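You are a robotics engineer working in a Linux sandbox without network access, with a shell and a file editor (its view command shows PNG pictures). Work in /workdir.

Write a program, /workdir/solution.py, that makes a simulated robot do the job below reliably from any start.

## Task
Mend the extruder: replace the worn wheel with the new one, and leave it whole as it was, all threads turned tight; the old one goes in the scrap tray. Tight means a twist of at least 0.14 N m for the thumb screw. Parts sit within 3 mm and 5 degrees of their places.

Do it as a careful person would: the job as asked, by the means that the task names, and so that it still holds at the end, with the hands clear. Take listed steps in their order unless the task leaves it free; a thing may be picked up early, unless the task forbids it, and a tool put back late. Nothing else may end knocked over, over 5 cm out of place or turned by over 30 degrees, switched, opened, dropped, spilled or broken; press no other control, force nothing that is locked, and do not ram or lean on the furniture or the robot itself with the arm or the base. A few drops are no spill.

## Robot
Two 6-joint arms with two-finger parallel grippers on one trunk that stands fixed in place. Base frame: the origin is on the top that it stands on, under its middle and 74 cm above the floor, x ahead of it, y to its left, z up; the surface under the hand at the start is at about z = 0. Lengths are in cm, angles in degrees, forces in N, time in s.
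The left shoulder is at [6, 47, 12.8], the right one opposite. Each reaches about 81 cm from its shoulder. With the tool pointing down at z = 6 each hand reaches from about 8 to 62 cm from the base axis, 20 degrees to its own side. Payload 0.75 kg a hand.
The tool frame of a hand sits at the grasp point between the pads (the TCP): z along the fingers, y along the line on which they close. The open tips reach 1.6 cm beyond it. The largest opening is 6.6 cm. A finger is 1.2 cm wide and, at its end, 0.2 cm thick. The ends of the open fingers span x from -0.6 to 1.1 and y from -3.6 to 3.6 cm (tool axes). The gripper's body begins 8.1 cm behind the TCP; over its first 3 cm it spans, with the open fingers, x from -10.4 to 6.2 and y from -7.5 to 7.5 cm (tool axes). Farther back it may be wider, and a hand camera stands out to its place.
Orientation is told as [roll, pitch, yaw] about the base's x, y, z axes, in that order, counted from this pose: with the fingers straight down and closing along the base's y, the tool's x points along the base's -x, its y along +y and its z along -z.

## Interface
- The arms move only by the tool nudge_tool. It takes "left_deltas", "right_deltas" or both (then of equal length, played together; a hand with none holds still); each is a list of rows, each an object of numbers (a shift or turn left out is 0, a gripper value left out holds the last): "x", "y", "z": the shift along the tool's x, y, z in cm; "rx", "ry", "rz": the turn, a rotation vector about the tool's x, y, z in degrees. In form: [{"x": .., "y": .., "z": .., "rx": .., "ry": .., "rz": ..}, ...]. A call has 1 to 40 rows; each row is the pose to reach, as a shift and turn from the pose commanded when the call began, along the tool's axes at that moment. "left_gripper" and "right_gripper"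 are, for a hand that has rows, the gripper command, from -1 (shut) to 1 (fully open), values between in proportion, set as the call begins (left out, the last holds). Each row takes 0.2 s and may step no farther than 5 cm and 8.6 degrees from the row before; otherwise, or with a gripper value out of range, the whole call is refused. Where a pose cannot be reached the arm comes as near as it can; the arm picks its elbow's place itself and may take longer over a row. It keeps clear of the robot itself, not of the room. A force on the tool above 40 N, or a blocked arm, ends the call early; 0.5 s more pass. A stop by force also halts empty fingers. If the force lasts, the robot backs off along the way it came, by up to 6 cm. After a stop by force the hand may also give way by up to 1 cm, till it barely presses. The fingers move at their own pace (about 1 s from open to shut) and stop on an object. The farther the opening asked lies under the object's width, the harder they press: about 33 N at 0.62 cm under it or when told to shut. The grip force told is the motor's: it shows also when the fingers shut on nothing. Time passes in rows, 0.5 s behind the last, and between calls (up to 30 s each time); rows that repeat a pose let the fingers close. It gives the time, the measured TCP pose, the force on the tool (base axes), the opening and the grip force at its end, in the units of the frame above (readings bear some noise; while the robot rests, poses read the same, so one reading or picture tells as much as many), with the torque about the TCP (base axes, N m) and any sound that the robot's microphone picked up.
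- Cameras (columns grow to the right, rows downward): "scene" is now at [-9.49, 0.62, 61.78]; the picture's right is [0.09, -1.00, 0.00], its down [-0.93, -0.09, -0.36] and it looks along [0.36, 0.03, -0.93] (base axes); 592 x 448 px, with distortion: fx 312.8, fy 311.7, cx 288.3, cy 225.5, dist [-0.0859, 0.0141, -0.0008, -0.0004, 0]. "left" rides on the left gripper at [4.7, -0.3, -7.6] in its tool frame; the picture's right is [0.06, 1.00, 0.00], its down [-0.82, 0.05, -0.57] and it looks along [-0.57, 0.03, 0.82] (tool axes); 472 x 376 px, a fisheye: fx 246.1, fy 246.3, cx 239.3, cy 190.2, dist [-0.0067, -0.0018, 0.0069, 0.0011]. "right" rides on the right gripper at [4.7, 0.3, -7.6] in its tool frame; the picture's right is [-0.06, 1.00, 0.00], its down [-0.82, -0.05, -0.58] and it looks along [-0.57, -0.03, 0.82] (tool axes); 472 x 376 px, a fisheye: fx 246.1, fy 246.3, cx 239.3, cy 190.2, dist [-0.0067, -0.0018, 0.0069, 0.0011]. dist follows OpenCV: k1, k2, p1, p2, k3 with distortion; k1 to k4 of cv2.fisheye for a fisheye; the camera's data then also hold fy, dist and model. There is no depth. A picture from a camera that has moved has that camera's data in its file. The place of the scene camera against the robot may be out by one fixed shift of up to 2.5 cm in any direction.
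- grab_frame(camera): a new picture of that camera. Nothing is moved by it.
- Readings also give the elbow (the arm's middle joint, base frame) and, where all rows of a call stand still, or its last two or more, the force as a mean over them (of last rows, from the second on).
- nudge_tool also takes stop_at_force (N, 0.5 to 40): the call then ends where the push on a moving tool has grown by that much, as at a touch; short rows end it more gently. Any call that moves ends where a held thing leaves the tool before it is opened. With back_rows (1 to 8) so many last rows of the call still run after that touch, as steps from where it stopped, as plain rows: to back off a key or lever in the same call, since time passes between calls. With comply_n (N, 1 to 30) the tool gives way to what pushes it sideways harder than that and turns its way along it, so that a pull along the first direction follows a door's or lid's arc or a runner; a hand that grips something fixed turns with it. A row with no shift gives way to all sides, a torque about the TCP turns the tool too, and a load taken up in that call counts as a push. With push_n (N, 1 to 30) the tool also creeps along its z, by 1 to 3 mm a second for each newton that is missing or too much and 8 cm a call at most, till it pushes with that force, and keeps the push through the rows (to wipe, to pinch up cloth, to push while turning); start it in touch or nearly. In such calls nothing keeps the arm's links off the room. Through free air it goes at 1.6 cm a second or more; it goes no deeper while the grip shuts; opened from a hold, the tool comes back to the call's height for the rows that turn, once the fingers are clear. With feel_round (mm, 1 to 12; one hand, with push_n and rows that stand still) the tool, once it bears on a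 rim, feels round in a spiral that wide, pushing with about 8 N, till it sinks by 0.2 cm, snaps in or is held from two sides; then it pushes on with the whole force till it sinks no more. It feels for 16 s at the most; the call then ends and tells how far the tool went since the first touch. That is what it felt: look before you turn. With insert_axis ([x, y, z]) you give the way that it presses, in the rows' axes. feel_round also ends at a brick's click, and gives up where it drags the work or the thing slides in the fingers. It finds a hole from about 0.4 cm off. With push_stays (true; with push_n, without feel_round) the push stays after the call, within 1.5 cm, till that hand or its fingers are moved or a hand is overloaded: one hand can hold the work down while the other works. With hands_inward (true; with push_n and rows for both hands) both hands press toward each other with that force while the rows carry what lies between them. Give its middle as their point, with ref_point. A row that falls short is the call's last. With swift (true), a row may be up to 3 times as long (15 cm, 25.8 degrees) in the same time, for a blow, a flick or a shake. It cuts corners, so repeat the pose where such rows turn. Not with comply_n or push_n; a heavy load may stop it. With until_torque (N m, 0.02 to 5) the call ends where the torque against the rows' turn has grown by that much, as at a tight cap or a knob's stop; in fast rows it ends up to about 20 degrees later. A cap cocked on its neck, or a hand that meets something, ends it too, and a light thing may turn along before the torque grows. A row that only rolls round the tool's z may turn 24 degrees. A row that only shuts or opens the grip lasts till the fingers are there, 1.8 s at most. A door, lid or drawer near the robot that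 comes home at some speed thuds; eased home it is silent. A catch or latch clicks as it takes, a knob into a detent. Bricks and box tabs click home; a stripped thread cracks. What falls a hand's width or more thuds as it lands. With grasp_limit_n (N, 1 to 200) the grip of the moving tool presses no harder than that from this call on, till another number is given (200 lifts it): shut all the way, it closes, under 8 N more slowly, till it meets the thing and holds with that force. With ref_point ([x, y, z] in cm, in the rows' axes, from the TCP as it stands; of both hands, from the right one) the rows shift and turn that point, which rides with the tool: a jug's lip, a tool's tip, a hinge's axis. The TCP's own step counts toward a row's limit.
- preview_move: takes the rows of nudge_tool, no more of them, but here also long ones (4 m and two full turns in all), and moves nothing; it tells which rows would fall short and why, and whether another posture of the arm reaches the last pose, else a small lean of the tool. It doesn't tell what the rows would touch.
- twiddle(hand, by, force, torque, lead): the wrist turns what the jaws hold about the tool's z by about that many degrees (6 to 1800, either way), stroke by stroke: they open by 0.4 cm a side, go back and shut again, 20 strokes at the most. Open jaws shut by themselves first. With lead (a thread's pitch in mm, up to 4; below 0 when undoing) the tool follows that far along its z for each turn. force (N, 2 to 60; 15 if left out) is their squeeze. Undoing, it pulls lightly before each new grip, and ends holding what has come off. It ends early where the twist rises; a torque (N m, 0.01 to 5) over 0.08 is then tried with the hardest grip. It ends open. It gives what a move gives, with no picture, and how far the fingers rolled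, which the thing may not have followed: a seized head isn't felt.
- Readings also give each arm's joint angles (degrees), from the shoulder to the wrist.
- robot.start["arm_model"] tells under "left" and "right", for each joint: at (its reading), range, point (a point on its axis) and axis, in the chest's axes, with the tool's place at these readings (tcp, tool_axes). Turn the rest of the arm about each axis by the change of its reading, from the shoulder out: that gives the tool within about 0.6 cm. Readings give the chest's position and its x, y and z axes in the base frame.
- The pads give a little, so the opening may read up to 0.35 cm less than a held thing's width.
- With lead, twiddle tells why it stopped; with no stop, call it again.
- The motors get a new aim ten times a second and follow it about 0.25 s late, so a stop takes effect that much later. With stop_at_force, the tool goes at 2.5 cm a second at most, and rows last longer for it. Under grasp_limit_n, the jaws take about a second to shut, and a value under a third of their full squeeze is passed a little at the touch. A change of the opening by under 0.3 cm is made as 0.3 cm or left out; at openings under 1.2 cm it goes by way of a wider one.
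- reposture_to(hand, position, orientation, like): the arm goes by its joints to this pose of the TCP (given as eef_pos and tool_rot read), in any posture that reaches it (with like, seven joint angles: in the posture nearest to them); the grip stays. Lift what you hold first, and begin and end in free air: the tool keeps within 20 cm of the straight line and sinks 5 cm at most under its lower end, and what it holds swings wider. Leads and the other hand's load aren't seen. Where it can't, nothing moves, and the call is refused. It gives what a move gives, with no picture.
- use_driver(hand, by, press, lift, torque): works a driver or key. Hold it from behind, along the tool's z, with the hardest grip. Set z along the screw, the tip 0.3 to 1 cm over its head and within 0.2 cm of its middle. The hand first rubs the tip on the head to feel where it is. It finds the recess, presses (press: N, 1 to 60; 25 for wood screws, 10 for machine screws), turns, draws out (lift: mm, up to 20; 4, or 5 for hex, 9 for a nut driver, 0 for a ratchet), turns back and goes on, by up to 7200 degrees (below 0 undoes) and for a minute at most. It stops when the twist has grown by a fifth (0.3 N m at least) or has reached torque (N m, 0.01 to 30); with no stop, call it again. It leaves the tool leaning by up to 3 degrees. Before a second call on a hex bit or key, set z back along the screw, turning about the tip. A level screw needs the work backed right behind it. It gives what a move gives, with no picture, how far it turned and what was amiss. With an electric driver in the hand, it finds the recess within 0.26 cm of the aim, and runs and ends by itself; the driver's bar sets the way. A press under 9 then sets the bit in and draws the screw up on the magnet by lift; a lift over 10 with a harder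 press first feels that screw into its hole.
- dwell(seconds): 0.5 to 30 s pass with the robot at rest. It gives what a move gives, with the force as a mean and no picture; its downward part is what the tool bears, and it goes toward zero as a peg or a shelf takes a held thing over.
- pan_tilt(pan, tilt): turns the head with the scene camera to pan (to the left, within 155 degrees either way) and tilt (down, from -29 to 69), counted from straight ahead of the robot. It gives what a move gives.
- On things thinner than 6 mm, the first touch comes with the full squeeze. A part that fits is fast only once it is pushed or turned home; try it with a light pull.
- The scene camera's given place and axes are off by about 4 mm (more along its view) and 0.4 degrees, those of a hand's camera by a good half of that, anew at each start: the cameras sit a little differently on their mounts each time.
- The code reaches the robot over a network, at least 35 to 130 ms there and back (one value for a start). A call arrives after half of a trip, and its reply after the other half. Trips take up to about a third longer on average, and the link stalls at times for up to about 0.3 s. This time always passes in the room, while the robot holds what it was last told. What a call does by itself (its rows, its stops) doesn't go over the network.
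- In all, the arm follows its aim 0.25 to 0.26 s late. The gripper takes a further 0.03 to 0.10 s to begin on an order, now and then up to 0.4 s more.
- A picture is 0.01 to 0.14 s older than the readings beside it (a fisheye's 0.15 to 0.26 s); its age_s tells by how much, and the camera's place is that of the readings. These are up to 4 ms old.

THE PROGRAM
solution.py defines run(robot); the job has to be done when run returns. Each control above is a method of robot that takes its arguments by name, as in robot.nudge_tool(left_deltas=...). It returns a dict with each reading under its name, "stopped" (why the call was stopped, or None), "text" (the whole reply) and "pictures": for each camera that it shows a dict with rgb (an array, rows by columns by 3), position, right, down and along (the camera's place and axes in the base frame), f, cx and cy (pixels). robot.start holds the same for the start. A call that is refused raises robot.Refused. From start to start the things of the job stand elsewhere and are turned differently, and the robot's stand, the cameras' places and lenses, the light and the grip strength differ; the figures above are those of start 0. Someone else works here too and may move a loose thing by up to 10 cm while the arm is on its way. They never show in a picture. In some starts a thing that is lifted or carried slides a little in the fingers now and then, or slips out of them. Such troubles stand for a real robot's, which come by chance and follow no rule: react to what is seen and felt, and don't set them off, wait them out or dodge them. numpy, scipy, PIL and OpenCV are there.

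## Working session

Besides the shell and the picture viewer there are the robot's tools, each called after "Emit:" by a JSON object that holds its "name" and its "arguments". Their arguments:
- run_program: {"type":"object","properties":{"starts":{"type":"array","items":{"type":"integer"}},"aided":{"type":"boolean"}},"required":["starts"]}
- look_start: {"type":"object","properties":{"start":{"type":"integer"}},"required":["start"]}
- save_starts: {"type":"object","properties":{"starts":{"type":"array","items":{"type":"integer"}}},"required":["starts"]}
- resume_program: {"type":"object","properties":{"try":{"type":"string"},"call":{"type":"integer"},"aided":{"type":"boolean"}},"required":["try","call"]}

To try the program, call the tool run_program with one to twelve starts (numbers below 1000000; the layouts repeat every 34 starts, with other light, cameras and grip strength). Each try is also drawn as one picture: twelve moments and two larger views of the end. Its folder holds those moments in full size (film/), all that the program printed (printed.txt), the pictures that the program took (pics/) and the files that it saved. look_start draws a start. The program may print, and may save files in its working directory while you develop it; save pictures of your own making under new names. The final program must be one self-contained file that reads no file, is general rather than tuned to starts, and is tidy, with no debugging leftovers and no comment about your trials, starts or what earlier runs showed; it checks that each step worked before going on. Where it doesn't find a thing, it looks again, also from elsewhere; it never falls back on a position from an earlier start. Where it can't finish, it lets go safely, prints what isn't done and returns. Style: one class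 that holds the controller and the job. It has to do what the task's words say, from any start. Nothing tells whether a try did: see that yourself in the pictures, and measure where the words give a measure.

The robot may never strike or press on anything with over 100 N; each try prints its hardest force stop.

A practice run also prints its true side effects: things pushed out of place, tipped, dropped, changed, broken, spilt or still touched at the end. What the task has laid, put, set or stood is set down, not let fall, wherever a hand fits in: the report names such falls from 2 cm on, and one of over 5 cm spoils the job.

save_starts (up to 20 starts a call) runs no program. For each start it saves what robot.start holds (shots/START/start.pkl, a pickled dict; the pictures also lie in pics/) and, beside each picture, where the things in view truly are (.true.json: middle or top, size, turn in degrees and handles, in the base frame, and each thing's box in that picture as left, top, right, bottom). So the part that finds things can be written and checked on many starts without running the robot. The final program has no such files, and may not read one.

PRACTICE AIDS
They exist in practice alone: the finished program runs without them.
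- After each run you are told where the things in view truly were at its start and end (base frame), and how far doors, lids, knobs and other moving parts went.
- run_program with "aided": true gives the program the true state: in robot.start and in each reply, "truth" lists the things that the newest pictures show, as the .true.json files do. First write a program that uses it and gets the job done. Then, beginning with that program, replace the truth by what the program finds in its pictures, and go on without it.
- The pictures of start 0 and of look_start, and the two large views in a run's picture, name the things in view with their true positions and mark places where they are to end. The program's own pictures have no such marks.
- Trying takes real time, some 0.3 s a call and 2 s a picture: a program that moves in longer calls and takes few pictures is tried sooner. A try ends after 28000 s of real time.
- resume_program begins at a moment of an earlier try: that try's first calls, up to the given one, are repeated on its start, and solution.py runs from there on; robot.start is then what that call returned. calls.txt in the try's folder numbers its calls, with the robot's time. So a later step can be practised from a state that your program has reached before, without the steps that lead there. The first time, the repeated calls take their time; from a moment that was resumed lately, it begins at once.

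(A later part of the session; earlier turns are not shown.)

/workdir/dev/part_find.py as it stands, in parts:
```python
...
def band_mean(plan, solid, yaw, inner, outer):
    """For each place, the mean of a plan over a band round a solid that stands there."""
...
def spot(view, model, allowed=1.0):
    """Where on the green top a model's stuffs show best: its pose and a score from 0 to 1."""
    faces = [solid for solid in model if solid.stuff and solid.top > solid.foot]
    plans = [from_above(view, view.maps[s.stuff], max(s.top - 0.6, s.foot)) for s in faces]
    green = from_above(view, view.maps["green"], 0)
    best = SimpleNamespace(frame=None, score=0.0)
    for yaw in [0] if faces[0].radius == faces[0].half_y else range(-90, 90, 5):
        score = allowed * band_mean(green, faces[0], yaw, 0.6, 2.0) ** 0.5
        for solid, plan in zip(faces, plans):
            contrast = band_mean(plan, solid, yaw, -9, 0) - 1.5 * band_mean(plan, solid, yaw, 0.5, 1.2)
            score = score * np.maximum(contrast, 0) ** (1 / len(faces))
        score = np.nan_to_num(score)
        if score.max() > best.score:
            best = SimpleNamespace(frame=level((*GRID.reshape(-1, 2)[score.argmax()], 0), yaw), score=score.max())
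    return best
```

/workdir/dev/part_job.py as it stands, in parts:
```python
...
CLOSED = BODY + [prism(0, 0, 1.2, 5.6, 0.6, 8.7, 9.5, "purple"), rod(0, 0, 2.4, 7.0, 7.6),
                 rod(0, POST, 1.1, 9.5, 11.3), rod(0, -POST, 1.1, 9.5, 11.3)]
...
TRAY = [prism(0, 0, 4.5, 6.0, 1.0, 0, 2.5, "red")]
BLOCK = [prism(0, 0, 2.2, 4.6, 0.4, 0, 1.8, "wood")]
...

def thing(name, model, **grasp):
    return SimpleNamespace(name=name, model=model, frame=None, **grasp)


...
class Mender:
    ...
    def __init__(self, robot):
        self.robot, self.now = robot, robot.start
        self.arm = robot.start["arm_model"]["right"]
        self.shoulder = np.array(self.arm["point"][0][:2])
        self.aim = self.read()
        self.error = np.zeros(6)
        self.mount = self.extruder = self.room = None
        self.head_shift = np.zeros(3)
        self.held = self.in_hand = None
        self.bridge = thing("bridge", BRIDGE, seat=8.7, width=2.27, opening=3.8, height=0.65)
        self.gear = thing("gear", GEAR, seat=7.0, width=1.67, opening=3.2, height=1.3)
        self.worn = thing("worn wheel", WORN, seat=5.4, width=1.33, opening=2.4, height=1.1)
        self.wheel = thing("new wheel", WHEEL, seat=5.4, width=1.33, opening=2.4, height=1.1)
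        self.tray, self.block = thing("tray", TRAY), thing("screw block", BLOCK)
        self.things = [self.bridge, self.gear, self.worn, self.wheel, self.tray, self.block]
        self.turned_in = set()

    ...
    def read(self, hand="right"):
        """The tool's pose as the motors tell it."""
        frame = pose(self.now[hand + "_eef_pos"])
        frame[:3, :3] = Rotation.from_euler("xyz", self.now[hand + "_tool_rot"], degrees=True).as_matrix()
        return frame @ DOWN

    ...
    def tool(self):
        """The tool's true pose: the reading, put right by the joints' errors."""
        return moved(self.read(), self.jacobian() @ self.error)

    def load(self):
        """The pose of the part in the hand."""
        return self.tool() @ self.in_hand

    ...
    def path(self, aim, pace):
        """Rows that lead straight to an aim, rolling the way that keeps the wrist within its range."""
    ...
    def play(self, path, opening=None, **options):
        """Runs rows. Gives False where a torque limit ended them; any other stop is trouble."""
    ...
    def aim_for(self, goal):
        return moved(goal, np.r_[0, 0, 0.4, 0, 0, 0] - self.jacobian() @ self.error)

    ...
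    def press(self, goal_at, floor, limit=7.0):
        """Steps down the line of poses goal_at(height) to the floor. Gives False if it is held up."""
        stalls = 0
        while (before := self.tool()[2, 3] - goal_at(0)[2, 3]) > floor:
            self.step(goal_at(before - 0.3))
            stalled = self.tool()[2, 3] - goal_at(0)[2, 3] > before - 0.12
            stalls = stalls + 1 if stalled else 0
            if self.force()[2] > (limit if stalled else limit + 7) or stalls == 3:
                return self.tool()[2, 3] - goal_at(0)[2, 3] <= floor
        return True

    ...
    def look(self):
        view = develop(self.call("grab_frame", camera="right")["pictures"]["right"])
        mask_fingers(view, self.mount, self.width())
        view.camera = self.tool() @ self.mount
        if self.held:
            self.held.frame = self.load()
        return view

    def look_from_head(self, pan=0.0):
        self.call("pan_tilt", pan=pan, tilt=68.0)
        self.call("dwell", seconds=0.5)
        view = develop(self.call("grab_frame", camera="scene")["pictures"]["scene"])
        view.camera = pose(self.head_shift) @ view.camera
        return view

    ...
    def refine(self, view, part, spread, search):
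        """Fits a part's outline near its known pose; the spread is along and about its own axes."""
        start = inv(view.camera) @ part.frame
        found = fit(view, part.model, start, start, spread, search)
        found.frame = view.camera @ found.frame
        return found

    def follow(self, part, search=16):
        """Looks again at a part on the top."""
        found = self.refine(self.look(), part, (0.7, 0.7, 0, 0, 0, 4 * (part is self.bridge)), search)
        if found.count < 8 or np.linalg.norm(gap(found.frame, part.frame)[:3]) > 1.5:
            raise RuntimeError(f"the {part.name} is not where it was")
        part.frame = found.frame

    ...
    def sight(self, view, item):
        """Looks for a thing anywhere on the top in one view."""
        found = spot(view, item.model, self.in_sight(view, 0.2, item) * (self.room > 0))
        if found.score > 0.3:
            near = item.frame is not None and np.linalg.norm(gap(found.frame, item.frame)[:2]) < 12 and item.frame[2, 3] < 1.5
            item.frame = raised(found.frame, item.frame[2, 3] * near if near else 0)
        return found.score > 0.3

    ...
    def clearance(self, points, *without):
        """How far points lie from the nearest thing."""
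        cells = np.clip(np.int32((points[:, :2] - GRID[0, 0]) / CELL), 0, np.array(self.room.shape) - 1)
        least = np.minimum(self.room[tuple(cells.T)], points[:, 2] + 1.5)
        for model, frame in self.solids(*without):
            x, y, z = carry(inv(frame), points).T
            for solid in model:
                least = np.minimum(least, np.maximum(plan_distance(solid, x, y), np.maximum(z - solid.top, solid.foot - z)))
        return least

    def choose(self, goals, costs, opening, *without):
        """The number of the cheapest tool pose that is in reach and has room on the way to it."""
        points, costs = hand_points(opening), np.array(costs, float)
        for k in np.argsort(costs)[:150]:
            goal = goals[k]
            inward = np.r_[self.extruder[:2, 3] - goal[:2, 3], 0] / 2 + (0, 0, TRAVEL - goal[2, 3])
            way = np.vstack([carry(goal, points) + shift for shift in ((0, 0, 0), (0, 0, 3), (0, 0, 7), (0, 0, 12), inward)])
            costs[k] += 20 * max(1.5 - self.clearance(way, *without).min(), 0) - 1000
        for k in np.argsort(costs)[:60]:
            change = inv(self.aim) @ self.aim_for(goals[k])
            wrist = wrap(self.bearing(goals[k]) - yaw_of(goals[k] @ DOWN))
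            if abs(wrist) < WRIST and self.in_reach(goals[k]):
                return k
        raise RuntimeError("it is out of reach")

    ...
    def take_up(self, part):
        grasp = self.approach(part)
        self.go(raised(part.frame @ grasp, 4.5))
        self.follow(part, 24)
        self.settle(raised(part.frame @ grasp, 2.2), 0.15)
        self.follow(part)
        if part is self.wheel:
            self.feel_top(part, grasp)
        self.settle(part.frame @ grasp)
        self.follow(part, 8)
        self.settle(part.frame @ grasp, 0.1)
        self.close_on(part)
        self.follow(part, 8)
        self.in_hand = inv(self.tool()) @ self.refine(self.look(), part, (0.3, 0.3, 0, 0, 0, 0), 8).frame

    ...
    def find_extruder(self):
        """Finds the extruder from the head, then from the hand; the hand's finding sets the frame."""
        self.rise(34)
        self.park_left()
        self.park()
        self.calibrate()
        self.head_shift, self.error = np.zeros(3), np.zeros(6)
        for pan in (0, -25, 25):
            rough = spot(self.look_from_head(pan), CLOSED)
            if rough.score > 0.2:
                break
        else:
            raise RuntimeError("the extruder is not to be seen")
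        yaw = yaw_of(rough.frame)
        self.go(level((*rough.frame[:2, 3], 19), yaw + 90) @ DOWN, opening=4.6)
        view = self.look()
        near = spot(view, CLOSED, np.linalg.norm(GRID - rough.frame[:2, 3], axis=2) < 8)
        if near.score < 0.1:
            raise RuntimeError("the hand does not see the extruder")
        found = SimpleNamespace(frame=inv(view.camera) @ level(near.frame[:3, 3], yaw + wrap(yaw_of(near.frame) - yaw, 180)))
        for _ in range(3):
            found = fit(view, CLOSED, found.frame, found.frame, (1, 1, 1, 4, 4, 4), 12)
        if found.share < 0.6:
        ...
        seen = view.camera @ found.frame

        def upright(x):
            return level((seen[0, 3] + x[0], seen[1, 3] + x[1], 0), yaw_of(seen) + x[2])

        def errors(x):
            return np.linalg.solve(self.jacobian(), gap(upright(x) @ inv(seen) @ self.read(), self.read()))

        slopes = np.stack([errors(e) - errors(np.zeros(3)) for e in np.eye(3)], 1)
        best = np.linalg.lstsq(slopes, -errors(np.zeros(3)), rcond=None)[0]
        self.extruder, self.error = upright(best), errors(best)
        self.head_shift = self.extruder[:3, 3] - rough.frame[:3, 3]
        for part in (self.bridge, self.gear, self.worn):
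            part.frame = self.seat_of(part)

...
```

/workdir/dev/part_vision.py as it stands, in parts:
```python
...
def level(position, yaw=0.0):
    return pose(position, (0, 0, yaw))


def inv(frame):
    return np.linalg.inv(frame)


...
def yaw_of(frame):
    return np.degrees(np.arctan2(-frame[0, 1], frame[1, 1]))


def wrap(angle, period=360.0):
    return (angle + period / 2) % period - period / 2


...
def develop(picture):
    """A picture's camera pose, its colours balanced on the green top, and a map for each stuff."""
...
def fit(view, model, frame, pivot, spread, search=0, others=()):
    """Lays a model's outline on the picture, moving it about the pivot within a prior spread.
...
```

```bash
cd /workdir && cat dev/t11.py dev/dbg.py dev/mont.py; ls shots | head -50 | tr '\n' ' '; ls runs/026*/ runs/026*/pics | head -70 | tr '\n' ' '
```

```text
import sys,json,glob,pickle,time,warnings; warnings.simplefilter('ignore')
from part_find import *
from part_arm import *
np.set_printoptions(precision=1,suppress=True,linewidth=170)
WHOLE=BODY+[prism(0,0,1.2,5.6,.6,8.7,9.5,'purple')]
TRAY=[prism(0,0,4.5,6,1,0,2.5,'red')]
for s in range(34):
    st=pickle.load(open(f'/workdir/shots/{s}/start.pkl','rb'))
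    tr=json.load(open(glob.glob(f'/workdir/shots/{s}/pics/*scene*.true.json')[0]))['things']
    g=lambda n:next((t for t in tr if t['name']==n),None)
    v=develop(st['pictures']['scene'])
    t=time.time(); e=spot(v,WHOLE); y=spot(v,TRAY)
    allowed=np.ones(GRID.shape[:2],np.float32)
    if e.frame is not None:
        p=carry(inv(e.frame),np.insert(GRID,2,0,axis=2)); allowed=np.float32(plan_distance(BODY[0],p[...,0],p[...,1])>.3)
    w=spot(v,WHEEL,allowed)
    a2=allowed*(np.linalg.norm(GRID-w.frame[:2,3],axis=2)>2.5) if w.frame is not None else allowed
    w2=spot(v,WHEEL,a2)
    f=lambda r,c:'%s y%4.0f s%.2f'%(r.frame[:2,3]-c[:2],yaw_of(r.frame),r.score) if r.frame is not None and c is not None else str(r.score)
    print(s,st['head pan, tilt'],'E',f(e,np.array([12,-6])),'| T',f(y,np.array((g('scrap') or {'top':[99,99]})['top'])),'| W',f(w,np.array((g('new wheel') or {'centre':[99,99]})['centre'])),'| W2',f(w2,np.zeros(2)),'%.1fs'%(time.time()-t))
import cv2,numpy as np,pickle,sys
sys.path.insert(0,'/workdir/dev')
from part_vision import *
from mont import mont
np.set_printoptions(precision=2,suppress=True,linewidth=170)
def draw(v,items,s=3,gain=1.2):
    im=cv2.resize(np.asarray(v.lens['rgb'])[:,:,::-1],None,fx=s,fy=s,interpolation=cv2.INTER_CUBIC)
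    im=(255*(im/255.)**(1/gain)).astype(np.uint8)
    b=cv2.resize(v.blind,None,fx=s,fy=s)>.5; im[b]=im[b]*.8+(40,0,0)
    for it in items:
        model,frame=it[:2]
        pts,pixel,normal,st=silhouette(v,model,frame,it[2] if len(it)>2 else ())
        if len(pts)<2: continue
        offset,good=find_edges(v,pixel,normal,st,2)
        for p,n,o,g in zip(pixel,normal,offset,good):
            q=lambda a:tuple(int(round(t)) for t in (a+.5)*s-.5)
            c=g and abs(o)<1
            cv2.circle(im,q(p),1,(0,255,0) if c else ((0,0,255) if g else (255,0,0)),-1)
            if g and not c: cv2.line(im,q(p),q(p+n*o),(0,0,255),1)
    return im
def readpose(o,h='right'):
    T=pose(o[h+'_eef_pos']); T[:3,:3]=Rotation.from_euler('xyz',o[h+'_tool_rot'],degrees=True).as_matrix(); return T@DOWN
def logviews(run):
    out=[];last=None
    for i,l in enumerate(pickle.load(open('/workdir/runs/%s/log.pkl'%run,'rb'))):
        if 'right_eef_pos' in l['out']: last=l['out']
        if 'pic' in l and last is not None: out.append((i+1,develop(l['pic']),last,l))
    return out
import cv2,sys,numpy as np,glob,os
def mont(files,cols=3,scale=1.0,crop=None,out='/tmp/m.png',gain=1.0):
    ims=[]
    for f in files:
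        im=cv2.imread(f) if isinstance(f,str) else f
        if crop: im=im[crop[1]:crop[3],crop[0]:crop[2]]
        im=cv2.resize(im,None,fx=scale,fy=scale,interpolation=cv2.INTER_CUBIC)
        if gain!=1: im=(255*(im/255.)**(1/gain)).astype(np.uint8)
        if isinstance(f,str): cv2.putText(im,os.path.basename(f)[:-4],(4,14),0,0.5,(255,255,0),1)
        ims.append(im)
    H=max(i.shape[0] for i in ims);W=max(i.shape[1] for i in ims)
    ims=[cv2.copyMakeBorder(i,0,H-i.shape[0],0,W-i.shape[1],0) for i in ims]
    while len(ims)%cols: ims.append(np.zeros_like(ims[0]))
    cv2.imwrite(out,np.vstack([np.hstack(ims[i:i+cols]) for i in range(0,len(ims),cols)]))
if __name__=='__main__':
    import argparse
    p=argparse.ArgumentParser();p.add_argument('f',nargs='+');p.add_argument('-c',type=int,default=3);p.add_argument('-s',type=float,default=1);p.add_argument('-x');p.add_argument('-o',default='/tmp/m.png');p.add_argument('-g',type=float,default=1)
    a=p.parse_args();mont(a.f,a.c,a.s,[int(v) for v in a.x.split(',')] if a.x else None,a.o,a.g)
0 1 10 11 12 13 14 15 16 17 18 19 2 20 21 22 23 24 25 26 27 28 29 3 30 31 32 33 4 5 6 7 8 9 runs/026_start0/: calls.txt film film.png log.pkl pics printed.txt solution.py state_find_the_extruder.pkl state_fit_the_bridge.pkl state_fit_the_gear.pkl state_fit_the_new_wheel.pkl state_let_go.pkl state_look_over_the_top.pkl state_put_the_worn_wheel_in_the_tray.pkl state_take_off_the_bridge.pkl state_take_off_the_gear.pkl state_take_the_hand_away.pkl state_tighten_the_first_screw.pkl state_tighten_the_second_screw.pkl state_undo_the_first_screw.pkl state_undo_the_second_screw.pkl  runs/026_start0/pics: 000_left.json 000_left.png 000_right.json 000_right.png 000_scene.json 000_scene.png 006_right.json 006_right.png 008_right.json 008_right.png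 010_right.json 010_right.png 014_scene.json 014_scene.png 016_right.json 016_right.png 023_scene.json 023_scene.png 027_right.json 027_right.png 030_right.json 030_right.png 075_right.json 075_right.png 078_right.json 078_right.png 122_right.json 122_right.png 124_right.json 124_right.png 145_right.json 145_right.png 147_right.json 147_right.png 171_right.json 171_right.png 173_right.json 173_right.png 189_right.json 189_right.png 191_right.json 191_right.png 195_right.json 195_right.png 226_right.json 226_right.png 
```

```bash
cd /workdir/dev && python3 - <<'E'
import re
s=open('part_find.py').read()
s=s.replace("score = allowed * band_mean(green, faces[0], yaw, 0.6, 2.0) ** 0.5","score = allowed * np.maximum(band_mean(green, faces[0], yaw, 0.6, 2.0), 0) ** 0.5").replace("        score = np.nan_to_num(score)\n","")
open('part_find.py','w').write(s)
E
cat > t13.py <<'E'
import sys,json,glob,pickle,time
from part_job import *
np.set_printoptions(precision=2,suppress=True,linewidth=170)
for s in range(34):
    st=pickle.load(open(f'/workdir/shots/{s}/start.pkl','rb'))
    v=develop(st['pictures']['scene'])
    e=spot(v,CLOSED)
    fr=inv(v.camera)@e.frame
    for _ in range(2):
        f=fit(v,CLOSED,fr,fr,(1,1,1,.05,.05,4),6); fr=f.frame
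    T=v.camera@fr
    print(s,'%.2f'%e.score,e.frame[:3,3],yaw_of(e.frame).round(),'->',T[:3,3]-(12,-6,0),'%.2f'%yaw_of(T),'%.2f %d'%(f.share,f.count))
E
python3 t13.py
```

```text
0 0.43 [13.  -4.2  0. ] -0.0 -> [0.73 1.89 1.05] 0.16 0.90 294
1 0.36 [11.8 -7.2  0. ] -0.0 -> [-0.36 -1.15  0.97] -0.02 0.73 246
2 0.42 [12.2 -4.4  0. ] -0.0 -> [-0.01  1.6   1.05] 0.31 0.81 272
3 0.45 [13.  -6.4  0. ] -0.0 -> [ 1.13 -0.4  -0.12] 0.25 0.73 250
4 0.43 [12.2 -7.6  0. ] -0.0 -> [-0.03 -1.61  0.96] -0.70 0.78 261
5 0.44 [12.  -4.8  0. ] -0.0 -> [0.08 1.28 0.49] -0.51 0.89 288
6 0.45 [13.  -6.2  0. ] -0.0 -> [ 1.04 -0.24  0.13] 0.57 0.84 283
7 0.36 [11.8 -6.2  0. ] -0.0 -> [-0.26 -0.18  0.72] -0.19 0.80 274
8 0.46 [14.2 -5.4  0. ] -0.0 -> [2.28 0.64 0.06] 0.68 0.89 294
9 0.43 [11.2 -5.6  0. ] -0.0 -> [-1.12  0.49  1.12] -0.25 0.89 290
10 0.43 [13.8 -6.   0. ] -0.0 -> [ 1.79 -0.07  0.62] 0.14 0.73 239
11 0.41 [13.  -5.8  0. ] -0.0 -> [0.89 0.22 0.69] 0.20 0.75 253
12 0.41 [12.6 -4.6  0. ] -0.0 -> [0.21 1.46 1.27] 0.37 0.84 277
13 0.43 [13.6 -5.8  0. ] -0.0 -> [1.73 0.09 0.11] -0.63 0.83 286
14 0.43 [11.  -6.8  0. ] -0.0 -> [-1.05 -0.79  0.97] 0.10 0.78 270
15 0.44 [13.  -6.4  0. ] -0.0 -> [ 0.97 -0.38  0.45] 0.23 0.82 279
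16 0.43 [11.  -5.8  0. ] -0.0 -> [-1.08  0.27  0.99] -0.08 0.63 228
17 0.38 [11.4 -5.4  0. ] -0.0 -> [-0.7   0.66  1.21] -0.34 0.80 260
18 0.44 [11.  -5.2  0. ] -0.0 -> [-1.06  0.81  0.45] 0.14 0.81 295
19 0.43 [11.6 -5.8  0. ] -0.0 -> [-0.73  0.27  1.27] 0.26 0.81 270
20 0.44 [11.4 -7.2  0. ] -0.0 -> [-0.66 -1.13  0.75] 0.41 0.77 279
21 0.43 [13.8 -5.8  0. ] -0.0 -> [1.4  0.32 0.98] -0.35 0.82 271
22 0.44 [11.  -5.6  0. ] -0.0 -> [-1.05  0.42  0.74] 0.16 0.85 295
23 0.44 [12.2 -7.2  0. ] -0.0 -> [-0.23 -1.08  1.83] -0.34 0.79 267
24 0.43 [11.4 -4.4  0. ] -0.0 -> [-0.56  1.6   0.51] 0.64 0.73 255
25 0.46 [10.8 -5.2  0. ] -0.0 -> [-0.95  0.7  -0.53] 0.10 0.82 298
26 0.44 [11.4 -6.   0. ] -0.0 -> [-0.66 -0.    0.37] -0.03 0.78 283
27 0.41 [13.8 -6.2  0. ] -0.0 -> [ 1.84 -0.14  0.39] -0.26 0.87 283
28 0.44 [12.8 -7.2  0. ] -0.0 -> [ 0.6  -1.1   0.76] 0.21 0.79 270
29 0.43 [14.2 -6.   0. ] -0.0 -> [1.77 0.15 1.26] -0.22 0.86 289
30 0.41 [12.8 -6.8  0. ] -0.0 -> [ 0.96 -0.89 -0.09] -0.06 0.74 252
31 0.35 [12.2 -7.6  0. ] -0.0 -> [-0.04 -1.62  1.35] -0.50 0.89 289
32 0.45 [13.4 -7.   0. ] -0.0 -> [ 1.14 -0.97  0.77] 0.41 0.81 271
33 0.41 [12.  -4.6  0. ] -0.0 -> [-0.19  1.47  1.03] -0.01 0.79 267
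```

```bash
cd /workdir/dev && python3 - <<'E'
s=open('part_job.py').read()
def rep(a,b,n=1):
    global s
    assert s.count(a)==n,(a,s.count(a))
    s=s.replace(a,b)
rep("""            rough = spot(self.look_from_head(pan), CLOSED)
            if rough.score > 0.2:
                break
        else:
            raise RuntimeError("the extruder is not to be seen")
        yaw = yaw_of(rough.frame)
""","""            view = self.look_from_head(pan)
            rough = spot(view, CLOSED)
            if rough.score > 0.2:
                break
        else:
            raise RuntimeError("the extruder is not to be seen")
        for _ in range(2):
            start = inv(view.camera) @ rough.frame
            rough.frame = view.camera @ fit(view, CLOSED, start, start, (1, 1, 1, 0, 0, 4), 6).frame
        yaw = yaw_of(rough.frame)
""")
rep("return level((seen[0, 3] + x[0], seen[1, 3] + x[1], 0), yaw_of(seen) + x[2])","return level((*(seen[:2, 3] + x), 0), yaw)")
rep("slopes = np.stack([errors(e) - errors(np.zeros(3)) for e in np.eye(3)], 1)\n        best = np.linalg.lstsq(slopes, -errors(np.zeros(3)), rcond=None)[0]",
    "slopes = np.stack([errors(e) - errors(np.zeros(2)) for e in np.eye(2)], 1)\n        best = np.linalg.lstsq(slopes, -errors(np.zeros(2)), rcond=None)[0]")
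rep("least = np.minimum(self.room[tuple(cells.T)], points[:, 2] + 1.5)","least = self.room[tuple(cells.T)]")
rep("costs[k] += 20 * max(1.5 - self.clearance(way, *without).min(), 0) - 1000","costs[k] += 20 * max(1.5 - self.clearance(way, *without).min(), -way[:, 2].min(), 0) - 1000")
rep("(limit if stalled else limit + 7)","(limit if stalled else limit + 3)")
rep("""        if found.score > 0.3:
            near""","""        if found.score > item.score:
            near""")
rep("return found.score > 0.3","return found.score > item.score")
rep("def thing(name, model, **grasp):\n    return SimpleNamespace(name=name, model=model, frame=None, **grasp)","def thing(name, model, score=0.3, **grasp):\n    return SimpleNamespace(name=name, model=model, score=score, frame=None, **grasp)")
rep('thing("tray", TRAY), thing("screw block", BLOCK)','thing("tray", TRAY, 0.5), thing("screw block", BLOCK, 0.45)')
rep("""        self.follow(part, 8)
        self.in_hand = inv(self.tool()) @ self.refine(self.look(), part, (0.3, 0.3, 0, 0, 0, 0), 8).frame
""","""        self.follow(part, 8)
        self.in_hand = inv(self.tool()) @ part.frame
""")
rep("            change = inv(self.aim) @ self.aim_for(goals[k])\n","")
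open('part_job.py','w').write(s)
E
cat > build.py <<'E'
import re,sys
out=open('/workdir/dev/part_vision.py').read().rstrip()+'\n'
for n in ('part_find','part_job'):
    t=open(f'/workdir/dev/{n}.py').read()
    t=re.sub(r'^from part_\w+ import \*\n+','',t)
    out+='\n\n'+t.rstrip()+'\n'
open(sys.argv[1] if len(sys.argv)>1 else '/workdir/solution.py','w').write(out)
E
cat > usewrap.sh <<'E'
#!/bin/bash
# snapshot the parts so that edits during a run do not matter
d=/workdir/dev/snap/$(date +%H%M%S); mkdir -p $d; python3 /workdir/dev/build.py $d/job.py; cp /workdir/dev/wrap.py $d/
cat > /workdir/solution.py <<F
import sys; sys.path.insert(0,'$d')
import job, wrap
def run(robot): wrap.play(job,robot$1)
F
cat /workdir/solution.py
E
chmod +x usewrap.sh; ./usewrap.sh
```

```text
import sys; sys.path.insert(0,'/workdir/dev/snap/125629')
import job, wrap
def run(robot): wrap.play(job,robot)
```

Emit:
{"name": "run_program", "arguments": {"starts": [2,3,4,5], "aided": true}}

```text
start 2: the program ran to its end; ended at 401 s after 408 calls; force stops 0; side effects: none; picture: runs/027_start2/film.png
truly, at the start (base frame, cm): new wheel middle [5.2, -17.0, 0.8], turned -164.0 degrees; reduction gear middle [12.0, -6.0, 7.8], turned -90.0 degrees; extruder bridge middle [12.0, -6.0, 9.1], turned -90.0 degrees; thumb screw middle [12.0, -1.4, 9.6], turned -90.0 degrees; thumb screw middle [12.0, -10.6, 9.6], turned -90.0 degrees; scrap top [12.0, 14.0, 0.4], turned -90.0 degrees; leaflet middle [42.1, -32.0, 13.3], turned 90.0 degrees; screw block middle [18.0, -24.0, 0.9], turned -90.0 degrees; leaflet middle [42.1, 14.6, 13.3], turned -83.0 degrees
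truly, at the end (base frame, cm): new wheel middle [5.2, -17.0, 0.8], turned -164.0 degrees; reduction gear middle [8.1, -23.4, 0.8], turned -90.0 degrees; extruder bridge middle [23.3, -5.0, 0.4], turned -90.0 degrees; thumb screw middle [23.2, -0.4, 1.3], turned 26.0 degrees; thumb screw middle [23.3, -9.6, 1.3], turned 26.0 degrees; worn wheel middle [18.9, 4.9, 0.8], turned -90.0 degrees; scrap top [12.0, 14.0, 0.4], turned -90.0 degrees; screw block middle [18.0, -24.0, 0.9], turned -90.0 degrees; leaflet middle [42.1, -32.0, 13.3], turned 90.0 degrees; leaflet middle [42.1, 14.6, 13.3], turned -83.0 degrees
 ] -90.0 0
 365   357 close worn wheel 1.34 33.2 moved [-0.03  0.02  0.  ] F [-0.75 -3.68  1.97]
 366   357 refine worn wheel [ 7.43 10.68  0.03] -0.0 0.50 6 in hand [0.28 0.01 2.28] was [0.27 0.   2.28] TRUE [ 7.  10.8  0. ] -90.0 1
put the worn wheel in the tray: the worn wheel is not where it was
 368   359 choose [20.    4.28  2.27] yaw 90 axis [ 0. -0. -1.] cost 6.5 clear 2.2
 373   365   step [ 7.42 10.42  0.64] miss [-0.04  0.17  0.21] F [-1.7 -5.2 -0.5]
 374   366   step [ 7.47 10.62  0.39] miss [-0.09 -0.03 -0.05] F [-0.9 -5.4 -0.3]
 375   367   step [ 7.42 10.6   0.05] miss [-0.04  0.    0.04] F [0.4 3.4 8.5]
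 376   368   step [ 7.43 10.61  0.04] miss [-0.04 -0.   -0.3 ] F [ 0.4 -0.7  7.5]
 376   368 press -> False
 377   369 let go worn wheel [ 7.43 10.61  0.04]
 379   371 choose [20.04  4.3   2.24] yaw 90 axis [ 0.  0. -1.] cost 0.0 clear 2.1
 381   372 sight worn wheel 0.98 [ 7.38 10.6   0.  ] TRUE [ 7.  10.7  0. ] -90.0 0
 383   374 refine worn wheel [ 7.42 10.56  0.04] -0.0 0.65 13 in hand [ 0.06 -0.13  6.74] was [ 0.03 -0.09  6.74] TRUE [ 7.  10.7  0. ] -90.0 0
 385   375 refine worn wheel [ 7.44 10.57  0.04] 0.0 0.55 11 in hand [ 0.41 -0.17  4.68] was [ 0.41 -0.15  4.68] TRUE [ 7.  10.7  0. ] -90.0 0
 391   380 refine worn wheel [ 7.49 10.6   0.04] 0.0 0.45 9 in hand [ 0.22 -0.06  2.01] was [ 0.25 -0.01  2.01] TRUE [ 7.  10.7  0. ] -90.0 0
 392   382 close worn wheel 1.34 32.9 moved [0.02 0.   0.04] F [ 2.01  6.88 -0.32]
 393   382 refine worn wheel [ 7.46 10.62  0.04] 0.0 0.64 7 in hand [ 0.2  -0.01  2.05] was [ 0.22 -0.04  2.05] TRUE [ 7.  10.7  0. ] -90.0 0
put the worn wheel in the tray: the worn wheel is not where it was
 393   382 ===== let go
 395   383 choose [19.96  4.23  2.05] yaw 90 axis [-0. -0. -1.] cost 6.5 clear 2.3
 401   390   step [ 7.29 10.55  0.21] miss [0.09 0.06 0.14] F [0.  1.1 0.7]
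 402   391   step [ 7.33 10.57  0.01] miss [ 0.04  0.04 -0.09] F [-2.6 -6.1  3.5]
 403   392   step [ 7.38 10.77  0.01] miss [ 0.   -0.15 -0.3 ] F [-2.3 -7.5  6.8]
 404   393   step [ 7.39 10.79 -0.  ] miss [-0.   -0.17 -0.29] F [ 0.2  0.6 14.2]
 404   393 press -> False
 405   394 let go worn wheel [ 7.39 10.79 -0.  ]
 406   396 ===== take the hand away
 407   397 TEXT ['right hand out of reach, approached as far as the arm can: row 3 (row 3: the arm is stretched; short by 0.5 cm and 0.0 degrees)']
Not done: put the worn wheel in the tray, fit the new wheel, fit the gear, fit the bridge, tighten the first screw, tighten the second screw

start 3: the program ran to its end; ended at 333 s after 356 calls; force stops 0; side effects: none; picture: runs/027_start3/film.png
truly, at the start (base frame, cm): new wheel middle [12.0, -16.5, 0.8], turned -86.0 degrees; reduction gear middle [12.0, -6.0, 7.8], turned -90.0 degrees; extruder bridge middle [12.0, -6.0, 9.1], turned -90.0 degrees; thumb screw middle [12.0, -1.4, 9.6], turned -90.0 degrees; thumb screw middle [12.0, -10.6, 9.6], turned -90.0 degrees; scrap top [12.0, 14.0, 0.4], turned -90.0 degrees; leaflet middle [42.1, -32.0, 13.3], turned 90.0 degrees; screw block middle [18.0, -24.0, 0.9], turned -90.0 degrees; leaflet middle [32.3, 21.8, 13.3], turned -85.0 degrees; thumb nut middle [64.0, -34.5, 0.7], turned 90.0 degrees; thick ball bearing middle [66.5, -18.5, 0.4], turned 90.0 degrees
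truly, at the end (base frame, cm): new wheel middle [12.9, -16.9, 0.8], turned -86.0 degrees; reduction gear middle [22.6, -12.6, 0.8], turned -90.0 degrees; extruder bridge middle [5.8, -14.9, 0.4], turned -20.0 degrees; thumb screw middle [-8.8, -13.8, 1.0], turned -153.0 degrees; thumb screw middle [-0.3, -19.4, 1.0], turned 142.0 degrees; worn wheel middle [4.3, -17.7, 0.7], turned -19.0 degrees; scrap top [12.0, 14.0, 0.4], turned -90.0 degrees; leaflet middle [32.5, 21.8, 13.3], turned -85.0 degrees; screw block middle [18.0, -24.0, 0.9], turned -90.0 degrees; leaflet middle [43.6, -31.4, 13.3], turned 86.0 degrees
0.   -0.    8.72] miss [ 0.   -0.01 -0.07] F [-0.9 -1.2 -2.9]
 143   238   step [0.04 0.17 9.81] miss [-0.04 -0.17 -0.29] F [ 0.5 -0.1 -2.7]
 144   239   step [ 0.01  0.17 10.97] miss [-0.01 -0.16 -0.36] F [-0.4  0.6 -3.3]
 146   240 sight tray 0.23 [ 0.36 23.88  0.  ] TRUE [ 0.   20.    0.05] -90.0 0
 148   242 sight tray 0.24 [ 0.17 22.88  0.  ] TRUE [ 0.   20.    0.05] -90.0 0
 151   247 sight tray 0.78 [-0.02 20.08  0.  ] TRUE [ 0.   20.    0.05] -90.0 0
 176   247 choose [11.41 14.35  2.66] yaw 90 axis [ 0.    0.26 -0.97] cost 3.8 clear 4.2
 180   258 sight tray 0.70 [-0.42 20.87  0.  ] TRUE [ 0.   20.    0.05] -90.0 0
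 208   258 choose [11.01 12.55  2.66] yaw 90 axis [ 0.    0.26 -0.97] cost 5.0 clear 3.9
put the worn wheel in the tray: the arm fell short
 211   264 choose [  4.02 -15.65   2.25] yaw 90 axis [ 0. -0. -1.] cost 6.4 clear 2.1
 215   272   step [ -7.21 -10.41   0.91] miss [-0.04 -0.13 -0.25] F [-0.1 -2.7 17.7]
 215   272 press -> False
 216   274 let go worn wheel [ -7.21 -10.41   0.91]
 218   276 choose [  4.04 -15.55   3.11] yaw 90 axis [ 0.  0. -1.] cost 0.0 clear 2.0
 220   277 sight worn wheel 0.40 [23.1 -0.6  0. ] TRUE [ -7.7 -11.7  -0.1] -19.0 90
 221   277 choose [34.4 -5.9  2.2] yaw 90 axis [ 0.  0. -1.] cost 0.0 clear 0.0
 223   280 sight worn wheel 0.33 [0.64 9.68 0.  ]
 224   280 choose [12.    4.2   2.24] yaw -75 axis [ 0.07 -0.25 -0.97] cost 13.0 clear 1.7
 228   290 sight worn wheel 0.50 [  6.96 -12.89   0.  ]
 229   290 choose [ 18.28 -18.11   2.2 ] yaw 75 axis [ 0.  0. -1.] cost 0.5 clear 0.1
 233   299 sight worn wheel 0.33 [ -7.24 -11.56   0.  ] TRUE [ -7.7 -11.7  -0.1] -19.0 90
put the worn wheel in the tray: the worn wheel does not stay in place
 234   299 choose [  4.  -16.7   2.2] yaw 90 axis [ 0.  0. -1.] cost 0.0 clear 2.7
 238   304 sight worn wheel 0.37 [24.9  -1.59  0.  ] TRUE [ -7.7 -11.7  -0.1] -19.0 90
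 239   304 choose [36.2 -6.9  2.2] yaw 90 axis [ 0.  0. -1.] cost 0.0 clear 0.0
 241   308 sight worn wheel 0.24 [-0.06 -9.52  0.  ]
 243   311 sight worn wheel 0.11 [  0.95 -10.32   0.  ] TRUE [ -7.7 -11.7  -0.1] -19.0 90
 246   316 sight worn wheel 0.39 [-12.67  29.61   0.  ] TRUE [ -7.7 -11.7  -0.1] -19.0 90
put the worn wheel in the tray: it is out of reach
put the worn wheel in the tray: it is out of reach
 354   316 ===== let go
 354   316 ===== take the hand away
Not done: put the worn wheel in the tray, fit the new wheel, fit the gear, fit the bridge, tighten the first screw, tighten the second screw

start 4: the program ran to its end; ended at 569 s after 419 calls; force stops 0; side effects: none; picture: runs/027_start4/film.png
truly, at the start (base frame, cm): new wheel middle [3.3, -20.0, 0.8], turned -137.0 degrees; reduction gear middle [12.0, -6.0, 7.8], turned -90.0 degrees; extruder bridge middle [12.0, -6.0, 9.1], turned -90.0 degrees; thumb screw middle [12.0, -1.4, 9.6], turned -90.0 degrees; thumb screw middle [12.0, -10.6, 9.6], turned -90.0 degrees; scrap top [12.0, 14.0, 0.4], turned -90.0 degrees; leaflet middle [42.1, -32.0, 13.3], turned 90.0 degrees; screw block middle [18.0, -24.0, 0.9], turned -90.0 degrees; leaflet middle [33.7, 19.1, 13.3], turned -85.0 degrees; thumb nut middle [64.0, -34.5, 0.7], turned 90.0 degrees
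truly, at the end (base frame, cm): reduction gear middle [12.0, -6.0, 7.8], turned -91.0 degrees; extruder bridge middle [12.0, -6.0, 9.1], turned -91.0 degrees; thumb screw middle [12.0, -1.4, 9.6], turned -66.0 degrees; thumb screw middle [12.0, -10.6, 9.6], turned -10.0 degrees; worn wheel middle [12.2, 15.0, 1.2], turned -92.0 degrees; scrap top [12.0, 14.3, 0.4], turned -90.0 degrees; leaflet middle [42.1, -32.0, 13.3], turned 90.0 degrees; screw block middle [18.0, -24.0, 0.9], turned -90.0 degrees; leaflet middle [33.7, 19.1, 13.3], turned -85.0 degrees
d [-0.07  0.1  10.04] TRUE [-0.1  0.1 10.1] -90.0 1
 293   364 refine bridge [-0.07  0.05 10.13] 0.4 0.95 76 in hand [ 0.27 -0.    1.7 ] was [ 0.22 -0.01  1.79] TRUE [-0.1  0.1 10.1] -90.0 1
 299   370   step [-0.03 -0.06  9.35] miss [0.03 0.04 0.52] F [-0.1  1.   2.2]
 300   372   step [-0.04 -0.04  8.89] miss [0.04 0.03 0.15] F [-0.1  0.8  3.2]
 301   372   step [-0.03 -0.03  8.73] miss [ 0.02  0.02 -0.14] F [-0.4 -2.9 13.6]
 301   372 press -> True
 302   374   step [-0.03 -0.03  8.73] miss [ 0.  -0.  -0.3] F [-0.2 -2.2 19.8]
 302   374 press -> False
 303   375 let go bridge [-0.03 -0.03  8.73]
 304   376 ===== tighten the first screw
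 307   379 orient [-0.01 -4.55 13.86] err [ 0.    0.02 -0.14 -0.37  2.17 -0.  ] fit 0.99 315
 311   382 orient [-0.09 -4.58 11.74] err [ 0.    0.22 -0.27 -0.3   2.29 -0.12] fit 0.99 299
 323   401 stroke True 319 [-0.02 -4.57 11.54] F [0.9, 6.0, -2.2] T 0.01 w 1.85 33.5
 327   414 stroke True 319 [-0.   -4.64 11.54] F [0.8, 6.7, -0.4] T 0.02 w 1.83 33.1
 331   427 stroke True 320 [ 0.   -4.69 11.54] F [-0.2, 1.4, -0.3] T 0.04 w 1.85 33.0
 338   442 stroke True 319 [ 0.05 -4.62 11.26] F [1.2, 6.9, -4.4] T 0.04 w 1.83 32.2
 341   452 TEXT ['stopped in row 16 (right hand): the torque grew by the amount asked; the commanded pose is now the measured one']
 342   453 stroke False 180 [ 0.04 -4.54 11.22] F [-0.5, -1.5, 1.1] T -0.14 w 1.85 33.3
 361   470 nip 0.29 [-0.01, 0.17, 0.21, 0.26, 0.29, 0.26, 0.24, 0.23, 0.19, 0.22, 0.28, 0.34, 0.26] [ 0.07 -4.48 11.24]
 362   471 ===== tighten the second screw
 366   475 orient [-0.05  4.45 15.27] err [ 0.08  0.09 -0.06 -0.5   2.05  0.06] fit 0.97 219
 369   478 orient [-0.15  4.68 11.84] err [ 0.09  0.32 -0.47 -0.47  2.36 -0.02] fit 0.97 193
 377   493 stroke True 320 [ 0.01  4.61 11.64] F [0.5, 5.6, 0.6] T 0.0 w 1.85 32.8
 383   507 stroke True 319 [ 0.    4.69 11.22] F [0.7, -0.9, 3.5] T 0.03 w 1.83 32.9
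 388   521 stroke True 320 [-0.03  4.58 11.44] F [0.8, 4.3, -1.6] T 0.0 w 1.85 33.0
 393   534 stroke True 320 [-0.01  4.68 11.46] F [0.5, -1.0, 6.4] T 0.01 w 1.85 32.8
 396   544 TEXT ['stopped in row 22 (right hand): the torque grew by the amount asked; the commanded pose is now the measured one']
 397   545 stroke False 241 [ 0.03  4.68 11.3 ] F [0.1, 3.3, 2.3] T -0.16 w 1.85 33.0
 416   563 nip 0.31 [0.01, 0.24, 0.23, 0.24, 0.14, 0.22, 0.27, 0.31, 0.36, 0.27, 0.25, 0.23, 0.18] [ 0.11  4.71 11.24]
 417   564 ===== let go
 417   564 ===== take the hand away
The extruder is mended.

start 5: the program ran to its end; ended at 663 s after 490 calls; force stops 0; side effects: none; picture: runs/027_start5/film.png
truly, at the start (base frame, cm): new wheel middle [6.1, -15.6, 0.8], turned 112.0 degrees; reduction gear middle [12.0, -6.0, 7.8], turned -90.0 degrees; extruder bridge middle [12.0, -6.0, 9.1], turned -90.0 degrees; thumb screw middle [12.0, -1.4, 9.6], turned -90.0 degrees; thumb screw middle [12.0, -10.6, 9.6], turned -90.0 degrees; scrap top [12.0, 14.0, 0.4], turned -90.0 degrees; leaflet middle [42.1, -32.0, 13.3], turned 90.0 degrees; screw block middle [18.0, -24.0, 0.9], turned -90.0 degrees; leaflet middle [36.1, 22.9, 13.3], turned -74.0 degrees; thumb nut middle [64.0, -29.5, 0.7], turned 90.0 degrees
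truly, at the end (base frame, cm): reduction gear middle [12.0, -6.0, 7.8], turned -91.0 degrees; extruder bridge middle [12.0, -6.0, 9.1], turned -90.0 degrees; thumb screw middle [12.0, -1.4, 9.6], turned -65.0 degrees; thumb screw middle [12.0, -10.6, 9.6], turned -22.0 degrees; worn wheel middle [11.9, 14.7, 1.2], turned -90.0 degrees; scrap top [12.0, 14.2, 0.4], turned -90.0 degrees; leaflet middle [36.1, 22.9, 13.3], turned -74.0 degrees; leaflet middle [42.1, -32.0, 13.3], turned 90.0 degrees; screw block middle [18.0, -24.0, 0.9], turned -90.0 degrees
[-0.06 -4.45 14.27] err [ 0.02  0.6  -0.82 -1.55  0.39  0.14] fit 0.98 317
 333   413 orient [-0.12 -4.66 11.69] err [ 0.03  0.77 -1.05 -1.56  0.74  0.23] fit 0.96 290
 340   428 stroke True 320 [-0.04 -4.62 11.45] F [-0.5, -2.1, -4.6] T 0.0 w 1.85 33.3
 345   442 stroke True 319 [-0.01 -4.68 11.32] F [0.8, 5.4, 1.4] T 0.02 w 1.85 32.5
 350   458 stroke True 320 [-0.05 -4.66 11.35] F [-0.1, -1.7, 3.6] T 0.03 w 1.85 32.9
 354   470 stroke True 319 [-0.08 -4.58 11.36] F [0.4, 0.4, 0.0] T 0.05 w 1.83 32.8
 357   480 TEXT ['stopped in row 18 (right hand): the torque grew by the amount asked; the commanded pose is now the measured one']
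 358   482 stroke False 196 [-0.03 -4.52 11.38] F [-0.6, 0.7, 0.4] T -0.15 w 1.85 33.2
 373   495 nip 0.31 [-0.01, 0.2, 0.17, 0.22, 0.24, 0.28, 0.3, 0.34, 0.3, 0.27, 0.22, 0.2, 0.23] [ 0.14 -4.54 11.35]
 374   496 ===== tighten the second screw
 378   500 orient [-0.14  4.41 15.43] err [ 0.05  0.22 -0.26 -1.48 -0.21  0.13] fit 0.98 219
 381   503 orient [-0.1   4.69 11.75] err [ 0.08  0.3  -0.51 -1.48 -0.    0.14] fit 0.97 188
 393   523 stroke True 319 [ 0.01  4.62 11.33] F [-2.0, -9.9, 1.2] T 0.05 w 1.85 33.3
 398   538 stroke True 319 [-0.02  4.63 11.53] F [0.1, 6.0, -1.4] T 0.03 w 1.85 33.3
 404   549 TEXT ['stopped in row 7 (right hand): the torque grew by the amount asked; the commanded pose is now the measured one']
 405   550 stroke False 64 [-0.24  4.71 11.19] F [0.2, -0.5, 3.7] T -0.03 w 1.85 33.1
 423   568 nip 0.05 [-0.01, 0.03, 0.05, 0.0, 0.03, 0.03, 0.0, 0.02, 0.04, 0.04, 0.06, 0.06, 0.04] [-0.02  4.73 11.37]
 426   575 TEXT ['stopped in row 7 (right hand): the torque grew by the amount asked; the commanded pose is now the measured one']
 427   576 stroke False 62 [-0.03  4.66 11.17] F [-0.6, 0.9, 1.8] T -0.02 w 1.85 33.1
 447   595 nip 0.05 [0.0, 0.02, 0.04, 0.01, 0.02, 0.02, 0.03, 0.0, 0.04, 0.05, 0.01, 0.06, 0.08] [ 0.13  4.92 11.27]
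 454   610 stroke True 320 [-0.01  4.64 11.59] F [-1.4, -4.2, 1.9] T 0.03 w 1.85 33.3
 461   626 stroke True 319 [ 0.04  4.78 11.33] F [0.0, 0.4, 4.4] T 0.01 w 1.85 33.2
 467   636 TEXT ['stopped in row 3 (right hand): the torque grew by the amount asked; the commanded pose is now the measured one']
 468   638 stroke False 22 [-0.08  4.61 11.5 ] F [-0.8, 1.1, 2.8] T -0.13 w 1.85 32.9
 487   656 nip 0.31 [0.01, 0.17, 0.19, 0.2, 0.26, 0.26, 0.28, 0.33, 0.33, 0.28, 0.24, 0.17, 0.23] [ 0.    4.63 11.35]
 488   658 ===== let go
 488   658 ===== take the hand away
The extruder is mended.
```

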